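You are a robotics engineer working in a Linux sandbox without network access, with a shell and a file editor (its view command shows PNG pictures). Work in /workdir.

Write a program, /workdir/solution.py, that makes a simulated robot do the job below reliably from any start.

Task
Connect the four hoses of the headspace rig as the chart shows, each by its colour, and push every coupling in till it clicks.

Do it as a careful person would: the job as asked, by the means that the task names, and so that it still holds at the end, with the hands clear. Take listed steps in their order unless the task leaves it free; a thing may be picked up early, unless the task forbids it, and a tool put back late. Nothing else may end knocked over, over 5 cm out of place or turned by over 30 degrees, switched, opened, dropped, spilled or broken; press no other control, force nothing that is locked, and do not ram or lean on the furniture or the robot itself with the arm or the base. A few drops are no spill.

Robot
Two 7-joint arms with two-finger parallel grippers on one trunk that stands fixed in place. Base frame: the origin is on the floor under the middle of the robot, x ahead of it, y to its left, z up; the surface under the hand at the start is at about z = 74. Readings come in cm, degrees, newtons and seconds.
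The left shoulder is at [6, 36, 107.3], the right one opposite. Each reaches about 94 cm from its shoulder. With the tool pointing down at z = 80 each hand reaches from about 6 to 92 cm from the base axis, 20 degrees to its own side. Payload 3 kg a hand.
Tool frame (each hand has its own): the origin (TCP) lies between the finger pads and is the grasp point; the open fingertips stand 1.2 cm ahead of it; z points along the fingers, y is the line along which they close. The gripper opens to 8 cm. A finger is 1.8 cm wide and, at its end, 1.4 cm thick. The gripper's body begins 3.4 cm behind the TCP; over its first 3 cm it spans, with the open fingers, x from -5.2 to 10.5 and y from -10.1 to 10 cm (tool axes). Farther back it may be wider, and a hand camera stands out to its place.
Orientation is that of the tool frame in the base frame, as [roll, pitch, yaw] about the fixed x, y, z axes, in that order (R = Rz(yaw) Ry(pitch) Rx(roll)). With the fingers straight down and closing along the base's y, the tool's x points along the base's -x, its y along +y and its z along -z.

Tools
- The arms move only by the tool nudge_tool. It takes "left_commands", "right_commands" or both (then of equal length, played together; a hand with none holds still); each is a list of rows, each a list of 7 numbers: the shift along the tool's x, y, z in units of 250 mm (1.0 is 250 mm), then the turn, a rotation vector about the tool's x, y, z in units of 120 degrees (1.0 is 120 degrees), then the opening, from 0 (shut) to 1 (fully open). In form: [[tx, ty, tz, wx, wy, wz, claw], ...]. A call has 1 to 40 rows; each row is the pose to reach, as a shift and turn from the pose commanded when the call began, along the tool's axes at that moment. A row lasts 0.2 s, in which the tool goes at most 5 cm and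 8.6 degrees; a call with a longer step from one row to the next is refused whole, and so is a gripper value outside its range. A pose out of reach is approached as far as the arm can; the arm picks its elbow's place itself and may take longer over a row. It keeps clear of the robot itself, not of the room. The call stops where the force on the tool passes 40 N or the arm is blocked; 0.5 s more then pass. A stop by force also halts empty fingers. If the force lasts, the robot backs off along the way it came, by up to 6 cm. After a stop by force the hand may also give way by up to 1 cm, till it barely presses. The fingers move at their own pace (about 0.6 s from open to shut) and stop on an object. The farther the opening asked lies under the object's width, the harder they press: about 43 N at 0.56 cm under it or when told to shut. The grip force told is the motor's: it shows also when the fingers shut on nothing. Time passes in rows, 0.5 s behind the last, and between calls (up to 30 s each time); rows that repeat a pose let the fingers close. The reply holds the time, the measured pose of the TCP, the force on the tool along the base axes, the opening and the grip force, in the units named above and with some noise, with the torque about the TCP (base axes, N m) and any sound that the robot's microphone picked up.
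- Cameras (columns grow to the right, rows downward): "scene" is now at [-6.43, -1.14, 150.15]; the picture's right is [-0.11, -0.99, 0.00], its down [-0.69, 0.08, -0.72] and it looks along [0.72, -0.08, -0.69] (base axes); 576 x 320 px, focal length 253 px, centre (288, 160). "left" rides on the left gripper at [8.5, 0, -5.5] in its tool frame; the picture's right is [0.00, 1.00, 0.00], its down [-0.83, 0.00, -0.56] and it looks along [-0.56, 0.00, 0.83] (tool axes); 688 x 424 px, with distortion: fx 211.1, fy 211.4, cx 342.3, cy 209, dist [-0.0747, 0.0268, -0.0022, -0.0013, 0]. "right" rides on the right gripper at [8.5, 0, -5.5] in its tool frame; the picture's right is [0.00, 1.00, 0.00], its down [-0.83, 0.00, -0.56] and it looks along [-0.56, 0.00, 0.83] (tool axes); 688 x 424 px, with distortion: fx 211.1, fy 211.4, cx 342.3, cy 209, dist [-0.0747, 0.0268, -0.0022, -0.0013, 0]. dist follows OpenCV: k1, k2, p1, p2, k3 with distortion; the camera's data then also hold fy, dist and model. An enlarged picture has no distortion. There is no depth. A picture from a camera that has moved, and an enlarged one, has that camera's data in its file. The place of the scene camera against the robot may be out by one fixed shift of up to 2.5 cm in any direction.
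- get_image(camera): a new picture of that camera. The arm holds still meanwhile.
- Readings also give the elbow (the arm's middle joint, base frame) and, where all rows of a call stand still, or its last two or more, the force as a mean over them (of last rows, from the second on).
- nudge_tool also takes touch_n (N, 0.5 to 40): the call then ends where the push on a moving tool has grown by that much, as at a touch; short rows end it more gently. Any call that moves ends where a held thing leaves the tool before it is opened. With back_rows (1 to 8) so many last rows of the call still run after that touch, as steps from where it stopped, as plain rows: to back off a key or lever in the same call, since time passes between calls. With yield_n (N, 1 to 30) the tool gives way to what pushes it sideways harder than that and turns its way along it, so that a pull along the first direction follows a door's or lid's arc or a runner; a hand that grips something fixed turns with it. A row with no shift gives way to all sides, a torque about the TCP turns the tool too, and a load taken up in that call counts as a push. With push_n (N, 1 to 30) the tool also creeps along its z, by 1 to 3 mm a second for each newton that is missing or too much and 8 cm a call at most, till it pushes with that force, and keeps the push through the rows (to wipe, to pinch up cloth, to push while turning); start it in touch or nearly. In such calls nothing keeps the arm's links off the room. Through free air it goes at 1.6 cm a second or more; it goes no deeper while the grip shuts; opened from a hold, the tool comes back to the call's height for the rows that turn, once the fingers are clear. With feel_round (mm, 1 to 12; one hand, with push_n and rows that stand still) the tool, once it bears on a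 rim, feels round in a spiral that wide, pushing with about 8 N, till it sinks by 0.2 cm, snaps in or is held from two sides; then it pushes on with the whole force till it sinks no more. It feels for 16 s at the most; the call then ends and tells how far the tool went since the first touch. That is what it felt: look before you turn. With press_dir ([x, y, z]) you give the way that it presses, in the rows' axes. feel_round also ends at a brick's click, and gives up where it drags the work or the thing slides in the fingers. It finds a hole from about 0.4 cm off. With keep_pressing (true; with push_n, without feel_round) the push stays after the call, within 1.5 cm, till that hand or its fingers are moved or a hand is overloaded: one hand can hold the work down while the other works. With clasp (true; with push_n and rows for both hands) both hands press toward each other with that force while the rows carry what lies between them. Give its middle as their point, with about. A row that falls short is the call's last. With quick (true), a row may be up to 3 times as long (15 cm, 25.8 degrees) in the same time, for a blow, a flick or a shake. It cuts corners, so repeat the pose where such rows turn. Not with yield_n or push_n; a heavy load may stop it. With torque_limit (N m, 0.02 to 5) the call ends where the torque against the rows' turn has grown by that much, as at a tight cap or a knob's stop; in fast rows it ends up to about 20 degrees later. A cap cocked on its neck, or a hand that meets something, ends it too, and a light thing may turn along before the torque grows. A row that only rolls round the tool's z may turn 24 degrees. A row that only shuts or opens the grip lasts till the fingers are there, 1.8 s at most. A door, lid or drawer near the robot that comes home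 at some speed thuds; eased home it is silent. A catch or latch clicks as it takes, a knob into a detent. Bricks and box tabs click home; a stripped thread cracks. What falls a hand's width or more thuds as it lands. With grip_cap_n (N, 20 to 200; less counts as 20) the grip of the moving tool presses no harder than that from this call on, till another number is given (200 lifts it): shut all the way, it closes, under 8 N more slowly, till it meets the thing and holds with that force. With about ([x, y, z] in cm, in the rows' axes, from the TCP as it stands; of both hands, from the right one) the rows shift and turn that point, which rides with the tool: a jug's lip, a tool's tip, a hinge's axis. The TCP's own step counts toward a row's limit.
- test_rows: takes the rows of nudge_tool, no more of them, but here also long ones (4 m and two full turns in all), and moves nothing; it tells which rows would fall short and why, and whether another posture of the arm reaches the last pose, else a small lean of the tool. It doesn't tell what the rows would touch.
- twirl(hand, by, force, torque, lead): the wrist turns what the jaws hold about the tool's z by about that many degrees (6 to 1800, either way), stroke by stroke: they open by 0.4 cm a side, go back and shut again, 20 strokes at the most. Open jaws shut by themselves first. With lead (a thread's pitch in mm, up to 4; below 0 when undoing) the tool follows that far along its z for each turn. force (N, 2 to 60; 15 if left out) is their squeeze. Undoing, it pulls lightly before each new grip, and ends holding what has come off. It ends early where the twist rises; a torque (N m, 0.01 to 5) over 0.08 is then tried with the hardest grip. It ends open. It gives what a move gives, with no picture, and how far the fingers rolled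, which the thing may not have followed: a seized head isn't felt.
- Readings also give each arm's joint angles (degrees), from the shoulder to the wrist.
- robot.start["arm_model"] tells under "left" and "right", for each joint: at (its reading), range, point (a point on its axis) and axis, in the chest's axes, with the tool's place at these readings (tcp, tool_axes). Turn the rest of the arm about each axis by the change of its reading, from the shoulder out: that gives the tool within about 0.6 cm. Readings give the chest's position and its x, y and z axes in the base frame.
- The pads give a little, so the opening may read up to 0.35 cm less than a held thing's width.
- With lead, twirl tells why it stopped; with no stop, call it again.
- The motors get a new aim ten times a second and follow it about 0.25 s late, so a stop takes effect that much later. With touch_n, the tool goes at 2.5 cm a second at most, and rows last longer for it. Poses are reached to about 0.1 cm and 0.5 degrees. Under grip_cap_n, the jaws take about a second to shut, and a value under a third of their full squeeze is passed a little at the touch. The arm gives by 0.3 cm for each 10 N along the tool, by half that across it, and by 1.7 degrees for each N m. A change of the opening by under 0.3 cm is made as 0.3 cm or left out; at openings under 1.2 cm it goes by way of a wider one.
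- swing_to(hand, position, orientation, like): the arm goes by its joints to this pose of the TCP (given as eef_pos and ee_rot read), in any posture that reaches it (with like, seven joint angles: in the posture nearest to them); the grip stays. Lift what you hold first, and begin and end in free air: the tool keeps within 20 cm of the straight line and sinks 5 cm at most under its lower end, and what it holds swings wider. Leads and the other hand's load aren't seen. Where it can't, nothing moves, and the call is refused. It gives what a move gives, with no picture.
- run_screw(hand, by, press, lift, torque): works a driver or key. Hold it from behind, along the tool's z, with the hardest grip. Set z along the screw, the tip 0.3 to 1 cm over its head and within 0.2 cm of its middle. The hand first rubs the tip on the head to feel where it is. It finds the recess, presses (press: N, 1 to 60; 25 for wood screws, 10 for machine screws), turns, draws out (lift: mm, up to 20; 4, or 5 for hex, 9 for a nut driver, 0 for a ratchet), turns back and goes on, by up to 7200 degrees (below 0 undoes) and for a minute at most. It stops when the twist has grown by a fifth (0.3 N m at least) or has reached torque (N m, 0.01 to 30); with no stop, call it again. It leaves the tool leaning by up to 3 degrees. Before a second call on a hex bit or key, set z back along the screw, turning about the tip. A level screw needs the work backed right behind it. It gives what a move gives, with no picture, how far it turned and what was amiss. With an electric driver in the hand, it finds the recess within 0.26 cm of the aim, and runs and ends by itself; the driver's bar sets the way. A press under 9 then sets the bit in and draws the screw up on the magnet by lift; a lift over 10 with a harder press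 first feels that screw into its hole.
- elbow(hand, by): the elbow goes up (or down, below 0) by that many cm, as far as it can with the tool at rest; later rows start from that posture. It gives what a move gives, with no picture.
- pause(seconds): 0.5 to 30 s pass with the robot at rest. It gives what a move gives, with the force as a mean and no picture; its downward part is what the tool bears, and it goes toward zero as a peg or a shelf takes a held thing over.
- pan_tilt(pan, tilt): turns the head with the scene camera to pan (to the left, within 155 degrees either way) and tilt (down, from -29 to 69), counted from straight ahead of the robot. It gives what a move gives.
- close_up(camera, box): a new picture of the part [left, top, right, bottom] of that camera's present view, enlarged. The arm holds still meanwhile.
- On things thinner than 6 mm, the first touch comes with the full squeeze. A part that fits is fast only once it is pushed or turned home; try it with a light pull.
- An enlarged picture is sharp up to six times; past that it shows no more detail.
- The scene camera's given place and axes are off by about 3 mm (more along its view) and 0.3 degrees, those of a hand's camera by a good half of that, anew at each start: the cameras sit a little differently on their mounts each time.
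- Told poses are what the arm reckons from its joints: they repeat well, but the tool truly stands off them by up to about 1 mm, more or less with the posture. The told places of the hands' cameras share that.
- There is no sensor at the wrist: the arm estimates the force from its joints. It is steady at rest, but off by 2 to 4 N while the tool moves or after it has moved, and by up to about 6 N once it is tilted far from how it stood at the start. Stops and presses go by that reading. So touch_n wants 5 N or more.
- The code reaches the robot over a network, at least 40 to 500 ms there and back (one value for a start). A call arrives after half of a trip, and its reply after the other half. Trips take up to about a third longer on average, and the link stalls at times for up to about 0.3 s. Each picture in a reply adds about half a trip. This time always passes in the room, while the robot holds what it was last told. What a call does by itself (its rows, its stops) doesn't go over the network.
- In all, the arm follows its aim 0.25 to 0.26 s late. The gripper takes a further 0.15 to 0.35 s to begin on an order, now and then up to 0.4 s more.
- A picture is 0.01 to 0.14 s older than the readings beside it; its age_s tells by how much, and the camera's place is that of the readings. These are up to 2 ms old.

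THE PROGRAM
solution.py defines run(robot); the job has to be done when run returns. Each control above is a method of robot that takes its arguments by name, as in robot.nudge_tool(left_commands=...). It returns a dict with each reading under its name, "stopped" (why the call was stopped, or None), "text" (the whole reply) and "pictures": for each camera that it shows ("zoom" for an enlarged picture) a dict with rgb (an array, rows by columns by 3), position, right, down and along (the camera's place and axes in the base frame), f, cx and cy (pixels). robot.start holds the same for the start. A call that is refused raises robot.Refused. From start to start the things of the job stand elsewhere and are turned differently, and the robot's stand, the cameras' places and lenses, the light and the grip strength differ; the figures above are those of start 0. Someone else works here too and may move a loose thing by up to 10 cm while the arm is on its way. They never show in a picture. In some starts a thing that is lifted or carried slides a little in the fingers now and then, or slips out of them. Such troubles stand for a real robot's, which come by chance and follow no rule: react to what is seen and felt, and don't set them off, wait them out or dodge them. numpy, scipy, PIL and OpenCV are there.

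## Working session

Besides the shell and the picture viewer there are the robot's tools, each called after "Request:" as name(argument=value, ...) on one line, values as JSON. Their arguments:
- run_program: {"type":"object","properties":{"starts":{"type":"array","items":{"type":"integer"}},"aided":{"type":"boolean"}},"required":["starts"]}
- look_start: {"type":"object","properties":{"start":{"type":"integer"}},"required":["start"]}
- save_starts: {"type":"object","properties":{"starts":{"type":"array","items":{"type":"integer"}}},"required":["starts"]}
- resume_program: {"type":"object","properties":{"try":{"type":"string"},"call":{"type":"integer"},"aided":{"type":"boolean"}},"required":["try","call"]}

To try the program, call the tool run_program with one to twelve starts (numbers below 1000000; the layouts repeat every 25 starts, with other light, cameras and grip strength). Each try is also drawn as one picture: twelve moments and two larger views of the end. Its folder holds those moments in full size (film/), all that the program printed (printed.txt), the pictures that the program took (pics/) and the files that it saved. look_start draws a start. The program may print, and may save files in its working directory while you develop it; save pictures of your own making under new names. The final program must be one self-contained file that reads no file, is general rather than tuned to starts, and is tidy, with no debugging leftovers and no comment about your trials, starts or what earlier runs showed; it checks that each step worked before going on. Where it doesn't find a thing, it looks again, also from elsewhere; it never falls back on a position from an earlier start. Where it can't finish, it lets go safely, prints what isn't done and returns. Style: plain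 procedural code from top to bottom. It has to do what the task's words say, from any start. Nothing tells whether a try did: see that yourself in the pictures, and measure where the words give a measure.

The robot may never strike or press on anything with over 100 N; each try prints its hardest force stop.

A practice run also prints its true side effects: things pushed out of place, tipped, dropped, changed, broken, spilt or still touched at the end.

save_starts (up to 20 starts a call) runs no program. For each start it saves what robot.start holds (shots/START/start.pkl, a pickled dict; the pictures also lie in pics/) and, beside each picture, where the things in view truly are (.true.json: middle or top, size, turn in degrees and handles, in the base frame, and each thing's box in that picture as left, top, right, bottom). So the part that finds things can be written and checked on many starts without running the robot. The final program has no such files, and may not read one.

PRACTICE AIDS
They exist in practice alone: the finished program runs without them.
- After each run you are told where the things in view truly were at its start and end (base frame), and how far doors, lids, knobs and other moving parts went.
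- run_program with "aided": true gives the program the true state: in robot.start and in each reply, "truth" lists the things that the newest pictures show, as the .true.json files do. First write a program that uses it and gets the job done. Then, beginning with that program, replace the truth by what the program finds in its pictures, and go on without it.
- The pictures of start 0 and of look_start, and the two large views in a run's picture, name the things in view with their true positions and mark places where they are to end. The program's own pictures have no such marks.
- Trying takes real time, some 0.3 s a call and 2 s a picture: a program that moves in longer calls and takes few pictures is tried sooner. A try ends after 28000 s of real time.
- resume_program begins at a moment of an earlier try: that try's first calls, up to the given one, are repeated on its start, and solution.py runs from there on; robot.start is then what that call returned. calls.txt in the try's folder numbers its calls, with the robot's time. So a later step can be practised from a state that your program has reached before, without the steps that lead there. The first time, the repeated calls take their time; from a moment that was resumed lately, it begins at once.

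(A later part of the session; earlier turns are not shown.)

```bash
cd /workdir && wc -l src/*.py && cat build.sh && cat src/a_head.py src/c_motion.py
```

```text
   40 src/a_head.py
  379 src/b_vision.py
  148 src/c_motion.py
   70 src/d_rig.py
  253 src/e_table.py
  388 src/f_work.py
 1278 total
#!/bin/bash
cd /workdir
if [ "$1" = final ]; then cat src/*.py | grep -v '#DBG' > solution.py; else cat src/*.py > solution.py; fi
python3 -c "import ast;ast.parse(open('solution.py').read())" && wc -l solution.py
"""Connects the four hoses of the headspace rig as its chart shows. Units: cm, degrees, newtons."""
import itertools

import cv2
import numpy as np
from scipy.ndimage import gaussian_filter1d
from scipy.optimize import least_squares
from scipy.sparse import coo_matrix
from scipy.sparse.csgraph import dijkstra
from scipy.spatial.transform import Rotation
import pickle, time  #DBG
LOG = open("log.txt", "w")  #DBG
np.set_printoptions(precision=2, suppress=True, linewidth=200)  #DBG
def log(*a): print(f"{NOW.get('t', 0):6.1f}", *a, file=LOG, flush=True)  #DBG
def dump(tag, thing): pickle.dump(thing, open(f"d{NOW['t']:06.1f}_{tag}.pkl", "wb"))  #DBG
def bare(pic): return {k: v for k, v in pic.items() if k != "tints"}  #DBG
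def true_of(colour): return [(t["centre"], t["yaw"] + 90, t["tilt"]) for t in NOW.get("truth") or [] if t["name"] == colour + " hose coupling"]  #DBG

UP = np.array([0.0, 0.0, 1.0])
TABLE = 74.0
HANDS = {"left": 1, "right": -1}
COLOURS = ("blue", "green", "yellow", "red")
HUES = {"blue": (222, 28, 0.30), "green": (138, 32, 0.23), "yellow": (44, 18, 0.36), "red": (2, 18, 0.40)}  # hue, spread, saturation

RING_R = 0.978                           # radius of a port's grey disc
BODY_R, BODY_HALF, NOSE = 0.75, 1.6, 1.0  # a coupling: half width and half length of its body, length of its nose
HOSE_REACH = 42.0                        # how far a coupling's middle gets from the port that holds the hose's other end
TILT = 22.0                              # forward lean of the fingers; it keeps the hand off the things on the units
GRIP_BACK, GRIP_UP = 1.05, 0.85          # the TCP's place behind and above the middle of a held body
CARRY_Z = TABLE + 8.5
SAG = 0.009                              # cm that a leaning hand gives downward for each newton of a level push
CARRY_N = 10.0                           # a hose that pulls harder than this ends a carry
VIEWS = ((25, 19, 34), (15, 15, 28), (38, 24, 36), (22, 38, 34))  # hand cameras over the table: from the rig, from its middle, height
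LIMIT = 1500  #DBG
CELL = 0.1                               # grain of the table maps

NOW = {}     # latest readings
AIM = {}     # per hand: commanded position and rotation, its yaw and tilt, and the opening
WHITE = {}   # per hand camera: the table's colour
RIG = {}     # ports, their colours, the rig's axes, close measurements, the ports that are done and the tries so far


# ---------------------------------------------------------------- moving

def frame(yaw, tilt):
    """Tool axes with the fingers down and leaning by `tilt` toward the heading `yaw`; the camera is behind them."""
    return Rotation.from_euler("ZY", [yaw, -tilt], degrees=True).as_matrix() @ np.diag([-1.0, 1.0, -1.0])


def measured(hand):
    return np.array(NOW[hand + "_eef_pos"], float), Rotation.from_euler("xyz", NOW[hand + "_ee_rot"], degrees=True).as_matrix()


def force(hand):
    return np.array(NOW[hand + "_wrist_force"], float)


def take_aim_from_readings(hand):
    position, axes = measured(hand)
    aim = AIM.setdefault(hand, {"yaw": 0.0, "opening": 8.0, "parked": False})
    yaw = np.degrees(np.arctan2(-axes[0, 1], axes[1, 1]))
    aim.update(at=position, axes=axes, yaw=aim["yaw"] + wrap(yaw - aim["yaw"]), tilt=np.degrees(np.arcsin(-axes[2, 0])))


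def wrap(angle):
    return (angle + 180) % 360 - 180


def stages(hand, ways, step, turn):
    """Short steps from the commanded pose through the (position, yaw, tilt) poses of `ways`."""
    at, yaw, tilt = AIM[hand]["at"], AIM[hand]["yaw"], AIM[hand]["tilt"]
    poses = []
    for to, to_yaw, to_tilt in ways:
        count = int(max(1, np.ceil(np.linalg.norm(to - at) / step), np.ceil(np.hypot(to_yaw - yaw, to_tilt - tilt) / turn)))
        poses += [(at + k * (to - at), yaw + k * (to_yaw - yaw), tilt + k * (to_tilt - tilt)) for k in np.arange(1, count + 1) / count]
        at, yaw, tilt = np.asarray(to, float), to_yaw, to_tilt
    return poses


def commands(hand, poses):
    aim = AIM[hand]
    rows = [np.r_[aim["axes"].T @ (at - aim["at"]) / 25,
                  Rotation.from_matrix(aim["axes"].T @ frame(yaw, tilt)).as_rotvec(degrees=True) / 120,
                  aim["opening"] / 8].tolist() for at, yaw, tilt in poses]
    return {hand + "_commands": rows}


def move(robot, hand, ways, step=3.5, turn=7.0, opening=None, loaded=False, **options):
    """Moves a hand through `ways`. True if it got there without a stop."""
    aim = AIM[hand]
    aim["parked"] = False
    if opening is not None:
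        aim["opening"] = opening
    poses = stages(hand, ways, step, turn)
    while poses:
        count = 1
        while count < min(40, len(poses)) and abs(poses[count][1] - aim["yaw"]) < 150:
            count += 1
        call(robot.nudge_tool(**commands(hand, poses[:count]), **options))
        at, yaw, tilt = poses[count - 1]
        aim.update(at=at, axes=frame(yaw, tilt), yaw=yaw, tilt=tilt)
        poses = poses[count:]
        if NOW["stopped"]:
            log("STOP", hand, NOW["stopped"], measured(hand)[0], "aim", at, "F", force(hand))  #DBG
            take_aim_from_readings(hand)
            return False
    position, axes = measured(hand)
    miss = Rotation.from_matrix(aim["axes"].T @ axes).as_rotvec()
    if not loaded and (np.linalg.norm(position - aim["at"]) > 1 or np.linalg.norm(miss) > 0.07): log("SHORT", hand, position, aim["at"], np.degrees(miss), NOW["text"][-200:] if "short" in NOW["text"] else "")  #DBG
    if loaded:
        return True
    if np.linalg.norm(position - aim["at"]) > 1 or np.linalg.norm(miss) > 0.07:
        take_aim_from_readings(hand)
        return False
    aim.update(at=(aim["at"] + position) / 2, axes=aim["axes"] @ Rotation.from_rotvec(miss / 2).as_matrix())
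    return True


def call(reply):
    NOW.update(reply)
    if any(word in line for line in reply["text"].splitlines() if line.startswith("heard") for word in ("snap", "click")):
        NOW["clicked"] = True
    if "heard" in reply["text"]: log([l for l in reply["text"].splitlines() if "heard" in l])  #DBG
    return reply


def shift(robot, hand, by, **options):
    aim = AIM[hand]
    return move(robot, hand, [(aim["at"] + by, aim["yaw"], aim["tilt"])], **options)


def set_grip(robot, hand, opening):
    AIM[hand]["opening"] = opening
    call(robot.nudge_tool(**{hand + "_commands": [[0, 0, 0, 0, 0, 0, opening / 8]] * 3}))
    return NOW[hand + "_width"]


def in_reach(robot, hand, ways):
    poses = stages(hand, ways, 15.0, 30.0)
    return len(poses) <= 40 and "short" not in robot.test_rows(**commands(hand, poses))["text"]


def rise(robot, hand, height):
    """Straight up from the work; a hand that is low beside the rig first draws back a little."""
    at = AIM[hand]["at"]
    if at[2] < height - 0.5:
        near = "in" in RIG and depth_of(at) < 9
        shift(robot, hand, (height - at[2]) * UP - (0.25 * (height - at[2]) * RIG["in"] if near else 0))


def use_hand(robot, hand):
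    """Parks the other hand at its own side."""
    for other, side in HANDS.items():
        if other != hand and not AIM[other]["parked"]:
            rise(robot, other, TABLE + 20)
            move(robot, other, [(np.array([42.0, 50.0 * side, TABLE + 30]), 0.0, 0.0)], step=4.5)
            AIM[other]["parked"] = True


def picture(robot, hand, box=None):
    reply = call(robot.get_image(camera=hand) if box is None else robot.close_up(camera=hand, box=[int(b) for b in box]))
    pic = dict(reply["pictures"][hand if box is None else "zoom"])
    if hand in WHITE:
        pic["tints"] = tints(pic["rgb"], WHITE[hand])
    return pic


def camera_now(hand):
    """The hand camera's data at the hand's present pose."""
    position, axes = measured(hand)
    own = AIM[hand]["camera"]
    return dict(own, position=position + axes @ own["position"], **{k: axes @ own[k] for k in ("right", "down", "along")})


def box_around(camera, points, least=40):
    rows, columns = camera["rgb"].shape[:2]
    pixels = project(camera, points)
    middle = (pixels.min(axis=0) + pixels.max(axis=0)) / 2
    span = np.ptp(pixels, axis=0)
    half = np.array([columns, rows]) * min(max(span[0] / columns, span[1] / rows, least / rows), 1.0) / 2
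    middle = np.clip(middle, half, [columns, rows] - half)
    return [int(round(v)) for v in np.r_[middle - half, middle + half]]


def zoom_on(robot, hand, point, radius):
    camera = camera_now(hand)
    corners = point + radius * np.array([camera["right"], -camera["right"], camera["down"], -camera["down"]])
    return picture(robot, hand, box_around(camera, corners, least=72))
```

```bash
cd /workdir && cat src/d_rig.py
```

```text
# ---------------------------------------------------------------- the rig and its chart

def depth_of(points):
    """Distance in front of the units' faces."""
    return (RIG["ports"][0] - points) @ RIG["in"]


def side_of(points):
    """Distance to the left of the rig's middle."""
    return (points - RIG["ports"].mean(axis=0)) @ RIG["side"]


def rig_point(depth, side, height):
    return (RIG["ports"].mean(axis=0) - depth * RIG["in"] + side * RIG["side"]) * [1, 1, 0] + height * UP


def find_rig(robot):
    rings = []
    for x, middle, height, tilt in ((54, -2, 22, 25), (52, -14, 26, 20), (52, 10, 26, 20), (44, -2, 30, 25)):
        for hand in sorted(HANDS, key=lambda h: -HANDS[h] * (middle - AIM["left"]["at"][1] + 20)):
            move(robot, hand, [(np.array([x, middle + 20.0 * HANDS[hand], TABLE + height]), 0.0, tilt)], step=4.5, opening=8.0)
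        for hand in HANDS:
            for box in ([20, 100, 364, 312], [324, 100, 668, 312]):
                rings += find_rings(picture(robot, hand, box))
        rig = fit_rig(rings)
        if rig and len(rig["ports"]) == 2 * len(COLOURS):
            RIG.update(rig, yaw=np.degrees(np.arctan2(rig["in"][1], rig["in"][0])), close={}, done=set(), tries=[[] for _ in rig["ports"]])
            for hand in HANDS:
                WHITE[hand] = table_colour(picture(robot, hand), rig["ports"], rig["in"])
            log("rig", rig["ports"][:, 1], rig["ports"][[0, -1], 0], rig["ports"][0, 2], WHITE)  #DBG
            return True
    return False


def find_chart(robot):
    for hand in HANDS:
        use_hand(robot, hand)
    for reach, height in ((30, 28), (42, 28), (24, 34), (60, 30)):
        middle = rig_point(-18, 0, TABLE + height)
        toward = middle - robot.start["pictures"]["scene"]["position"]
        call(robot.pan_tilt(pan=float(np.degrees(np.arctan2(toward[1], toward[0]))), tilt=float(-np.degrees(np.arcsin(unit(toward)[2])))))
        view = picture(robot, "scene")
        corners = [middle + a * reach * RIG["side"] + b * 0.7 * reach * UP for a in (-1, 1) for b in (-1, 1)]
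        colours = read_chart(picture(robot, "scene", box_around(view, corners)))
        if colours:
            RIG["colours"] = colours
            log("chart", colours)  #DBG
            return True
    return False


def measure_port(robot, hand, port):
    """A port's place as this hand's camera sees it from close by, held as it will be for the push."""
    if (hand, port) in RIG["close"]:
        return True
    use_hand(robot, hand)
    rough = RIG["ports"][port]
    for back, aside, above in ((8.0, 0.0, 3.0), (9.0, 1.5, 4.5), (11.0, -1.5, 4.5)):
        spot = rough - back * RIG["in"] + aside * RIG["side"] + above * UP
        move(robot, hand, [(spot + 7 * UP - 2 * RIG["in"], RIG["yaw"], TILT), (spot, RIG["yaw"], TILT)], opening=8.0)
        call(robot.pause(seconds=0.5))
        rings = [r for r in find_rings(zoom_on(robot, hand, rough, 3.0)) if np.linalg.norm(r["at"] - rough) < 1.8]
        if rings:
            on_face = rings[0]["from"] + rings[0]["ray"] * depth_of(rings[0]["from"]) / (rings[0]["ray"] @ RIG["in"])
            RIG["close"][hand, port] = 0.8 * rings[0]["at"] + 0.2 * on_face
            log("port", hand, port, rings[0]["at"], on_face)  #DBG
            return True
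    return False
```

```bash
cd /workdir && cat src/f_work.py
```

```text
# ---------------------------------------------------------------- taking a coupling and moving it aside

def approach(grasp):
    at, yaw, tilt = grasp["at"], grasp["yaw"], grasp["tilt"]
    lead = at + 17 * UP - max(0.0, 15 - depth_of(at)) * RIG["in"]
    return [(lead, yaw, tilt), (at + 6 * UP, yaw, tilt), (at, yaw, tilt)]


def choose_hand(robot, ways):
    """A hand that reaches all of these poses, with the other one parked, or None."""
    for hand in hands_for(ways[0][0][1], ways[-1][0][1]):
        if all(HANDS[hand] * at[1] > -32 for at, _, _ in ways):
            use_hand(robot, hand)
            if in_reach(robot, hand, ways):
                return hand
    return None


def close_on(robot, hand, at, yaw, tilt):
    """Lowers the open fingers, which may come to rest on a hose, and shuts them. Gives the width held."""
    move(robot, hand, [(at + 2.5 * UP, yaw, tilt)], step=1.5)
    if not move(robot, hand, [(at, yaw, tilt)], step=0.3, touch_n=7.0):
        if measured(hand)[0][2] > at[2] + 0.65:
            return 0.0
    width = set_grip(robot, hand, 0.0)
    log("grip", width, measured(hand)[0], force(hand))  #DBG
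    return width


def holds_body(hand):
    return AIM[hand]["opening"] == 0 and 1.2 < NOW[hand + "_width"] < 1.68


def sight(robot, hand, end):
    """Where a coupling is, judged from the hand close above it; it may lie or hang above the table. None if it is gone."""
    state = end["state"]
    upward = (end["seen_from"] - state[:3]) / (end["seen_from"] - state[:3])[2]
    pic = zoom_on(robot, hand, state[:3] + 0.8 * UP, 4.2)
    best = (0.35, None)
    for height in np.arange(0, 4.3, 0.7):
        guess = np.r_[state[:3] + height * upward, state[3:]]
        seen, share = fit_body([pic], end["colour"], guess, [0.3, 0.3, 0.6, 10, 8])
        astray = np.linalg.norm((seen[:3] - state[:3] - (seen[2] - state[2]) * upward)[:2])
        log("  sight", seen, f"{share:.2f} {astray:.2f}")  #DBG
        best = max(best, (share - 0.25 * max(0.0, astray - 0.4) - 0.01 * height, seen), key=lambda b: b[0])
        if best[0] > 0.8:
            break
    log("above", best[1], f"{best[0]:.2f}")  #DBG
    return best[1]


def take(robot, hand, end, grasp):
    """Grips a coupling or its hose where it lies. True if the fingers hold it."""
    if not move(robot, hand, approach(grasp)[:-1], opening=grasp["opening"]):
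        return False
    at, on_body = grasp["at"], grasp["back"] < BODY_HALF
    if on_body:
        seen = sight(robot, hand, end)
        if seen is None:
            return False
        off, across = seen[:3] - end["state"][:3], heading(grasp["along"] + 90)
        off[2] -= grasp["back"] * np.sin(np.radians(seen[4]))
        at = at + (off - UP if off[2] > 1.0 else np.clip(off @ across, -0.6, 0.6) * across)
    width = close_on(robot, hand, at, grasp["yaw"], grasp["tilt"])
    if holds_body(hand) if on_body else width > 0.15:
        return True
    let_go(robot, hand, grasp["opening"])
    return False


def let_go(robot, hand, opening=2.8):
    set_grip(robot, hand, opening)
    take_aim_from_readings(hand)
    shift(robot, hand, 3 * UP, step=1.0)
    rise(robot, hand, CARRY_Z + 3)


def within_hose(port, at, back):
    """True if a grip this far behind the port's coupling can get to a place, as the hose's other end may be plugged."""
    return all(np.linalg.norm(at - anchor) < HOSE_REACH - back - 2 for anchor in anchors(RIG["colours"][port]))


def covered_ahead(end, grasp):
    """The indices of the places on the line, between the nose and a grip, where another hose lies on top."""
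    return end["covered"][end["covered"] < 5 + 2 * grasp["back"]]


def draw_out(robot, hand, end, grasp, port):
    """Draws what the hand holds away, low over the table, till the coupling is out from under whatever covers it."""
    covered = covered_ahead(end, grasp)
    if not len(covered) and grasp["use"] != "drag":
        return
    start, last = AIM[hand]["at"], max(covered, default=0)
    need = max(0.5 * last + 2.5, 9.0 * (grasp["use"] == "drag"))
    best = (0.0, start)
    for turn in range(-100, 101, 20):
        for length in np.arange(1.0, 28):
            to = start - length * heading(grasp["along"] + turn)
            if (hand_room(end["table"], to, grasp["yaw"], grasp["tilt"]) < 0.3 or depth_of(to) > 40
                    or abs(side_of(to)) > max(abs(side_of(start)), side_of(RIG["ports"][0]) + 2)):
                break
            gain = np.linalg.norm(to - end["line"][last]) - np.linalg.norm(start - end["line"][last])
            if within_hose(port, to, grasp["back"]):
                best = max(best, (min(gain, need) - 0.1 * length - abs(turn) / 40 + 0.05 * (depth_of(to) - depth_of(start)), to), key=lambda b: b[0])
    log("draw out", need, best[1] - start, f"{np.linalg.norm(best[1] - start):.1f}")  #DBG
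    lift = (0.4 if grasp["back"] < BODY_HALF else 1.5) * UP
    move(robot, hand, [(start + lift, grasp["yaw"], grasp["tilt"]), (best[1] + lift, grasp["yaw"], grasp["tilt"])], step=0.5, touch_n=CARRY_N + 2)


def set_down(robot, hand, height):
    """Lowers what the hand may still hold, clear of the rig, and lets go."""
    if NOW[hand + "_width"] > 0.15:
        shift(robot, hand, -max(0.0, 6 - depth_of(AIM[hand]["at"])) * RIG["in"], step=0.5, touch_n=CARRY_N)
        shift(robot, hand, (height - AIM[hand]["at"][2]) * UP, step=0.4, touch_n=7.0)
    let_go(robot, hand)


def lay_aside(robot, hand, scene, port, grasp):
    """Lays a coupling on a free place in front of the rig, turned toward it as far as may be; one that dangles is trailed out."""
    aim = AIM[hand]
    backward = abs(wrap(grasp["twist"])) > 90
    yaw = RIG["yaw"] + (np.copysign(110.0, aim["yaw"] - RIG["yaw"]) if backward else 0.0)
    ahead = heading(yaw + 180 * backward)
    start = np.r_[aim["at"][:2], CARRY_Z] - max(0.0, 7 - depth_of(aim["at"])) * RIG["in"]
    places = [spot - grasp["back"] * ahead for spot in free_spots(scene, hand, port)]
    for place in [p for p in places if depth_of(p) > 14.5 and within_hose(port, p, grasp["back"] + 3) and NOW[hand + "_width"] > 0.15][:8]:
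        over = place + (CARRY_Z - TABLE) * UP + max(0.0, grasp["back"] - BODY_HALF) * ahead
        ways = [(start, aim["yaw"], aim["tilt"]), (over, aim["yaw"], grasp["tilt"]), (over, yaw, grasp["tilt"]), (place + 3.5 * UP, yaw, grasp["tilt"])]
        if in_reach(robot, hand, ways):
            log("lay aside", place, yaw)  #DBG
            move(robot, hand, ways, step=2.0, turn=6.0, touch_n=CARRY_N)
            break
    set_down(robot, hand, grasp["at"][2] + 0.4)


def move_aside(robot, scene, end, grasp, port):
    """Moves a coupling to where it can be gripped for plugging. True if anything was tried."""
    hand = choose_hand(robot, approach(grasp))
    if hand is not None and take(robot, hand, end, grasp):
        draw_out(robot, hand, end, grasp, port)
        if grasp["use"] == "drag":
            set_down(robot, hand, grasp["at"][2] + 0.4)
        else:
            lay_aside(robot, hand, scene, port, grasp)
    return hand is not None


# ---------------------------------------------------------------- plugging

def held_state(robot, hand, colour):
    """The held coupling's state, counted from the TCP of a hand with no yaw and the usual tilt. None if it is not seen."""
    if not holds_body(hand):
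        return None
    position, axes = measured(hand)
    level = frame(0, TILT) @ axes.T
    pic = zoom_on(robot, hand, position + level.T @ [GRIP_BACK, 0, -GRIP_UP], 2.4)
    pic.update(position=level @ (pic["position"] - position), **{k: level @ pic[k] for k in ("right", "down", "along")})
    dump("held_" + hand, (bare(pic), WHITE[hand], colour))  #DBG
    state, score = fit_held(pic, colour)
    log("held", state, f"{score:.2f}", "w", NOW[hand + "_width"], "tcp", position)  #DBG
    return state if score > 0.3 else None


def push_pose(hand, port, held):
    """Where the hand is and how it leans when the coupling that it holds is home in this port.
    None if it would then reach too far over the rig, or the coupling would be too far from level."""
    nose = held[:3] + (BODY_HALF + NOSE) * heading(*held[3:5])
    level = TILT - held[4]
    for extra, allowed in ((0, 1.1), (2, 1.1), (4, 1.25 + min(0.25 * (len(RIG["tries"][port]) - 1), 0.75))):
        tilt = min(level + extra, 38.0)
        home = RIG["close"].get((hand, port), RIG["ports"][port]) + NOSE * RIG["in"] - frame(RIG["yaw"], tilt) @ frame(0, TILT).T @ nose
        overhang = 5.2 * np.cos(np.radians(tilt)) - 4.2 * np.sin(np.radians(tilt)) - depth_of(home)
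        log("  overhang", f"{overhang:.2f} depth {depth_of(home):.2f}")  #DBG
        if overhang < allowed and depth_of(home) > 1.5 and level < tilt + 8:
            return home, tilt
    return None


def carry_ways(at, yaw, home):
    """From above a place on the table to the front of a port, high enough to pass over plugged hoses."""
    start = np.r_[at[:2], CARRY_Z]
    over = np.r_[(home - 6.0 * RIG["in"])[:2], CARRY_Z]
    ways = [(start, yaw, TILT), (over, RIG["yaw"], TILT), (home - 3.0 * RIG["in"], RIG["yaw"], TILT)]
    if abs(yaw - RIG["yaw"]) > 25:
        lane = start + (over - start) * min(0.5, 6 / np.linalg.norm(over - start))
        lane = lane - max(0.0, (12 if abs(yaw - RIG["yaw"]) < 75 else 15) - depth_of(lane)) * RIG["in"]
        ways[1:1] = [(start - max(0.0, depth_of(lane) - depth_of(start)) * RIG["in"], yaw, TILT), (lane, RIG["yaw"] + np.clip(yaw - RIG["yaw"], -20, 20), TILT)]
    return ways


def push_home(robot, hand, home, tilt):
    """Pushes along the port's axis in small steps, giving way sideways, till it clicks. True if it then bears a light pull."""
    inward, yaw = RIG["in"], RIG["yaw"]
    move(robot, hand, [(home - (NOSE + 0.5) * inward, yaw, tilt)], step=0.5, touch_n=8.0)
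    rest, touch, depth, push = force(hand), None, -0.5, 0.0
    NOW["clicked"] = False
    while depth < 2.6 and not NOW["clicked"] and holds_body(hand):
        went = move(robot, hand, [(home + depth * inward + SAG * push * UP, yaw, tilt)], step=0.2, loaded=True)
        load = force(hand) - rest
        push, gone = -load @ inward, (measured(hand)[0] - home) @ inward
        log("  push", f"{depth:.2f} {gone:.2f}", load, measured(hand)[0] - home, NOW["clicked"])  #DBG
        if touch and push > touch[0] + 10 and gone < touch[1] + 0.06 and not NOW["clicked"]:
            break
        if not went or np.linalg.norm(force(hand)) > 37:
            break
        touch = touch or ((push, gone) if push > 4 else None)
        sideways = load + push * inward
        home = home + 0.02 * sideways * max(0.0, 1 - 1.5 / (np.linalg.norm(sideways) + 1e-6))
        depth += 0.35 if push < 20 else 0.2 if push < 29 else 0.1
    pressed = measured(hand)[0]
    move(robot, hand, [(pressed - 0.3 * inward, yaw, tilt)], step=0.4, loaded=True)
    log("  pull", f"{(pressed - measured(hand)[0]) @ inward:.2f}", force(hand) - rest)  #DBG
    return holds_body(hand) and (pressed - measured(hand)[0]) @ inward < 0.15


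def insert(robot, hand, port):
    """Pushes the held coupling into the port in front of it, aiming a little differently after each miss."""
    for aside, above in ((0, 0), (0, 0), (0, 0.25), (0, -0.25), (0.25, 0), (-0.25, 0)):
        held = held_state(robot, hand, RIG["colours"][port])
        pose = None if held is None else push_pose(hand, port, held)
        if pose is None:
            return False
        home, tilt = pose[0] + aside * RIG["side"] + above * UP, pose[1]
        if push_home(robot, hand, home, tilt):
            let_go(robot, hand)
            RIG["done"].add(port)
            log("DONE", port)  #DBG
            return True
        move(robot, hand, [(home - 3.0 * RIG["in"], RIG["yaw"], tilt)], step=0.5, touch_n=15.0)
    return False


def usual_home(port):
    return RIG["ports"][port] - (BODY_HALF + GRIP_BACK) * RIG["in"] + GRIP_UP * UP


def plug(robot, scene, end, grasp, port):
    """Takes a coupling to its port and plugs it, or else lays it where that will be easier. True if anything was tried."""
    home = usual_home(port)
    hand = choose_hand(robot, approach(grasp) + carry_ways(grasp["at"], grasp["yaw"], home) + [(home + RIG["in"], RIG["yaw"], TILT)])
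    log("hand", hand, hand is not None)  #DBG
    if hand is None or not measure_port(robot, hand, port):
        return move_aside(robot, scene, end, grasp, port)
    if take(robot, hand, end, grasp):
        draw_out(robot, hand, end, grasp, port)
        carried = move(robot, hand, carry_ways(AIM[hand]["at"], grasp["yaw"], home), step=2.0, turn=6.0, touch_n=CARRY_N)
        grasp["snagged"] = holds_body(hand) and not carried
        if not (carried and insert(robot, hand, port)):
            lay_aside(robot, hand, scene, port, grasp)
    return True


def press_in(robot, scene, port):
    """Grips a coupling that hangs in its port and has not been felt to hold, and pushes it home."""
    grasp = {"at": usual_home(port) - 0.4 * RIG["in"], "yaw": RIG["yaw"], "tilt": TILT, "twist": 0.0, "back": GRIP_BACK, "use": "press"}
    RIG["tries"][port].append(grasp)
    hand = choose_hand(robot, approach(grasp))
    if hand is not None and move(robot, hand, approach(grasp)[:-1], opening=3.2):
        close_on(robot, hand, grasp["at"] - 0.2 * UP, grasp["yaw"], TILT)
        if not holds_body(hand):
            let_go(robot, hand)
        elif not insert(robot, hand, port):
            lay_aside(robot, hand, scene, port, dict(grasp, at=np.r_[grasp["at"][:2], TABLE + BODY_R + GRIP_UP]))


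# ---------------------------------------------------------------- the job

def pairings(loose, colour):
    """This hose's loose couplings with their ports, left to left so that it does not cross itself; the leading end first."""
    ends = sorted((c for c in loose if c["colour"] == colour), key=lambda c: -side_of(c["state"][:3]))
    ports = open_ports(colour)
    if len(ends) < len(ports):
        return [(c, min(ports, key=lambda p: abs(side_of(RIG["ports"][p]) - side_of(c["state"][:3])))) for c in ends]
    pairs = list(zip(ends, ports))
    leftward = sum(side_of(RIG["ports"][p]) - side_of(c["state"][:3]) for c, p in pairs) > 0
    return pairs if leftward else pairs[::-1]


def hose_order(scene):
    """The order in which the fewest couplings end up beneath a plugged hose and the fewest hoses are pulled from under another."""
    def cost(order):
        total = sum(100 * k for k, colour in enumerate(order) if len(open_ports(colour)) == 1)
        for first, later in itertools.combinations(order, 2):
            span = [side_of(RIG["ports"][p]) for p, c in enumerate(RIG["colours"]) if c == first]
            total += 12 * ((first, later) in scene["under"] and (later, first) not in scene["under"])
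            for coupling, port in pairings(scene["loose"], later):
                at = coupling["state"][:3]
                if min(span) - 3 < side_of(at) < max(span) + 3 and depth_of(at) < 24:
                    total += 8 + abs(side_of(RIG["ports"][port]) - side_of(at))
        return total
    return min(itertools.permutations([c for c in COLOURS if open_ports(c)]), key=cost)


def promise(end, grasp, port):
    """How much a grip promises: less for what has been tried, and after a snag more for threading the hose out."""
    tries = RIG["tries"][port]
    same = [t for t in tries if t["use"] == grasp["use"]]
    score = grasp["score"] - 1.0 * len(same) - 2.5 * sum(np.linalg.norm(t["at"] - grasp["at"]) < 2 for t in same)
    if tries and tries[-1].get("snagged"):
        score += 3.0 * (grasp["use"] != "plug" and len(covered_ahead(end, grasp)) > 0) - 3.0 * (grasp["use"] == "plug")
    return score


def next_step(robot, scene, search):
    """Plugs one coupling, or frees one if none can be gripped well. False if there is nothing to try."""
    pairs = [pair for colour in hose_order(scene) for pair in pairings(scene["loose"], colour)]
    if search:
        pairs += [(None, open_ports(c)[0]) for c in COLOURS if len(open_ports(c)) == 1]
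    log("order", [RIG["colours"][p][0] + str(p) for c, p in pairs], [len(t) for t in RIG["tries"]])  #DBG
    options, looks = [], 0
    for coupling, port in sorted(pairs, key=lambda pair: len(RIG["tries"][pair[1]]) // 4):
        end = inspect(robot, coupling, port) if coupling else hidden_end(robot, scene, port)
        grasps = (plug_grasps(end) if "state" in end else []) + moving_grasps(end) if end else []
        options += [(promise(end, grasp, port) - 0.5 * looks, end, grasp, port) for grasp in grasps]
        looks += bool(grasps)
        log("options port", port, " ".join(f"{g['use']}({g['back']:.1f},y{g['yaw']:.0f},f{g['fingers']:.1f},{promise(end, g, port):.1f})" for g in sorted(grasps, key=lambda g: -promise(end, g, port))[:3]))  #DBG
        if grasps and (looks == 3 or max(o[0] for o in options) > (7.2 if len(open_ports(end["colour"])) == 2 else 3.0)):
            break
    for _, end, grasp, port in sorted(options, key=lambda o: -o[0])[:10]:
        RIG["tries"][port].append(grasp)
        log("try port", port, grasp["use"], f"{grasp['back']:.1f}", grasp["at"], f"{grasp['yaw']:.0f}")  #DBG
        if (plug if grasp["use"] == "plug" else move_aside)(robot, scene, end, grasp, port):
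            return True
    return False


def connect_all(robot):
    idle = 0
    for _ in range(60):
        dump("state", (AIM, WHITE, RIG))  #DBG
        scene = survey(robot, *VIEWS[idle])
        if idle == 0 and not RIG["done"] <= scene["seated"]:
            RIG["done"] &= scene["seated"] | survey(robot, *VIEWS[1])["seated"]
            scene = survey(robot, *VIEWS[0])
        if len(RIG["done"]) == len(RIG["ports"]):
            return
        hanging = [port for port in scene["seated"] - RIG["done"] if len(RIG["tries"][port]) < 12
                   and len(pairings(scene["loose"], RIG["colours"][port])) < len(open_ports(RIG["colours"][port]))]
        if hanging:
            log("hanging", hanging)  #DBG
            press_in(robot, scene, hanging[0])
        idle = 0 if hanging or next_step(robot, scene, idle > 1) else idle + 1
        if idle == len(VIEWS):
            return
        if NOW["t"] > LIMIT: return  #DBG


def clear_hands(robot):
    for hand in HANDS:
        take_aim_from_readings(hand)
        if AIM[hand]["opening"] == 0:
            set_down(robot, hand, TABLE + 2.0)
    for hand in sorted(HANDS, key=lambda h: -AIM[h]["at"][2]):
        use_hand(robot, hand)


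def run(robot):
    for store in (NOW, AIM, WHITE, RIG):
        store.clear()
    call(robot.start)
    if NOW["t"] > 0: return resume(robot)  #DBG
    for hand in HANDS:
        take_aim_from_readings(hand)
        position, axes = measured(hand)
        pic = robot.start["pictures"][hand]
        AIM[hand]["camera"] = dict(pic, position=axes.T @ (pic["position"] - position), **{k: axes.T @ pic[k] for k in ("right", "down", "along")})
    try:
        if find_rig(robot) and find_chart(robot):
            connect_all(robot)
    except robot.Refused as refusal:
        print("Stopped:", refusal)
    clear_hands(robot)
    if "colours" not in RIG:
        print("Not done: the rig or its chart was not found.")
    elif len(RIG["done"]) < len(RIG["ports"]):
        print("Not done:", ", ".join(f"{c} coupling of port {p + 1} from the left" for p, c in enumerate(RIG["colours"]) if p not in RIG["done"]))
    else:
        print("All four hoses are connected; every coupling clicked in and bore a light pull.")
    print("tries", [len(t) for t in RIG.get("tries", [])])  #DBG
def resume(robot):  #DBG
    import glob  #DBG
    state = min(pickle.load(open("/workdir/tmp/resume.pkl", "rb")).items(), key=lambda kv: abs(kv[0] - NOW["t"]))[1]  #DBG
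    for store, saved in zip((AIM, WHITE, RIG), state): store.update(saved)  #DBG
    for hand in HANDS: take_aim_from_readings(hand)  #DBG
    RIG.setdefault("tries", [[] for _ in range(8)])  #DBG
    connect_all(robot); clear_hands(robot); print(RIG["done"], [len(t) for t in RIG["tries"]])  #DBG
```

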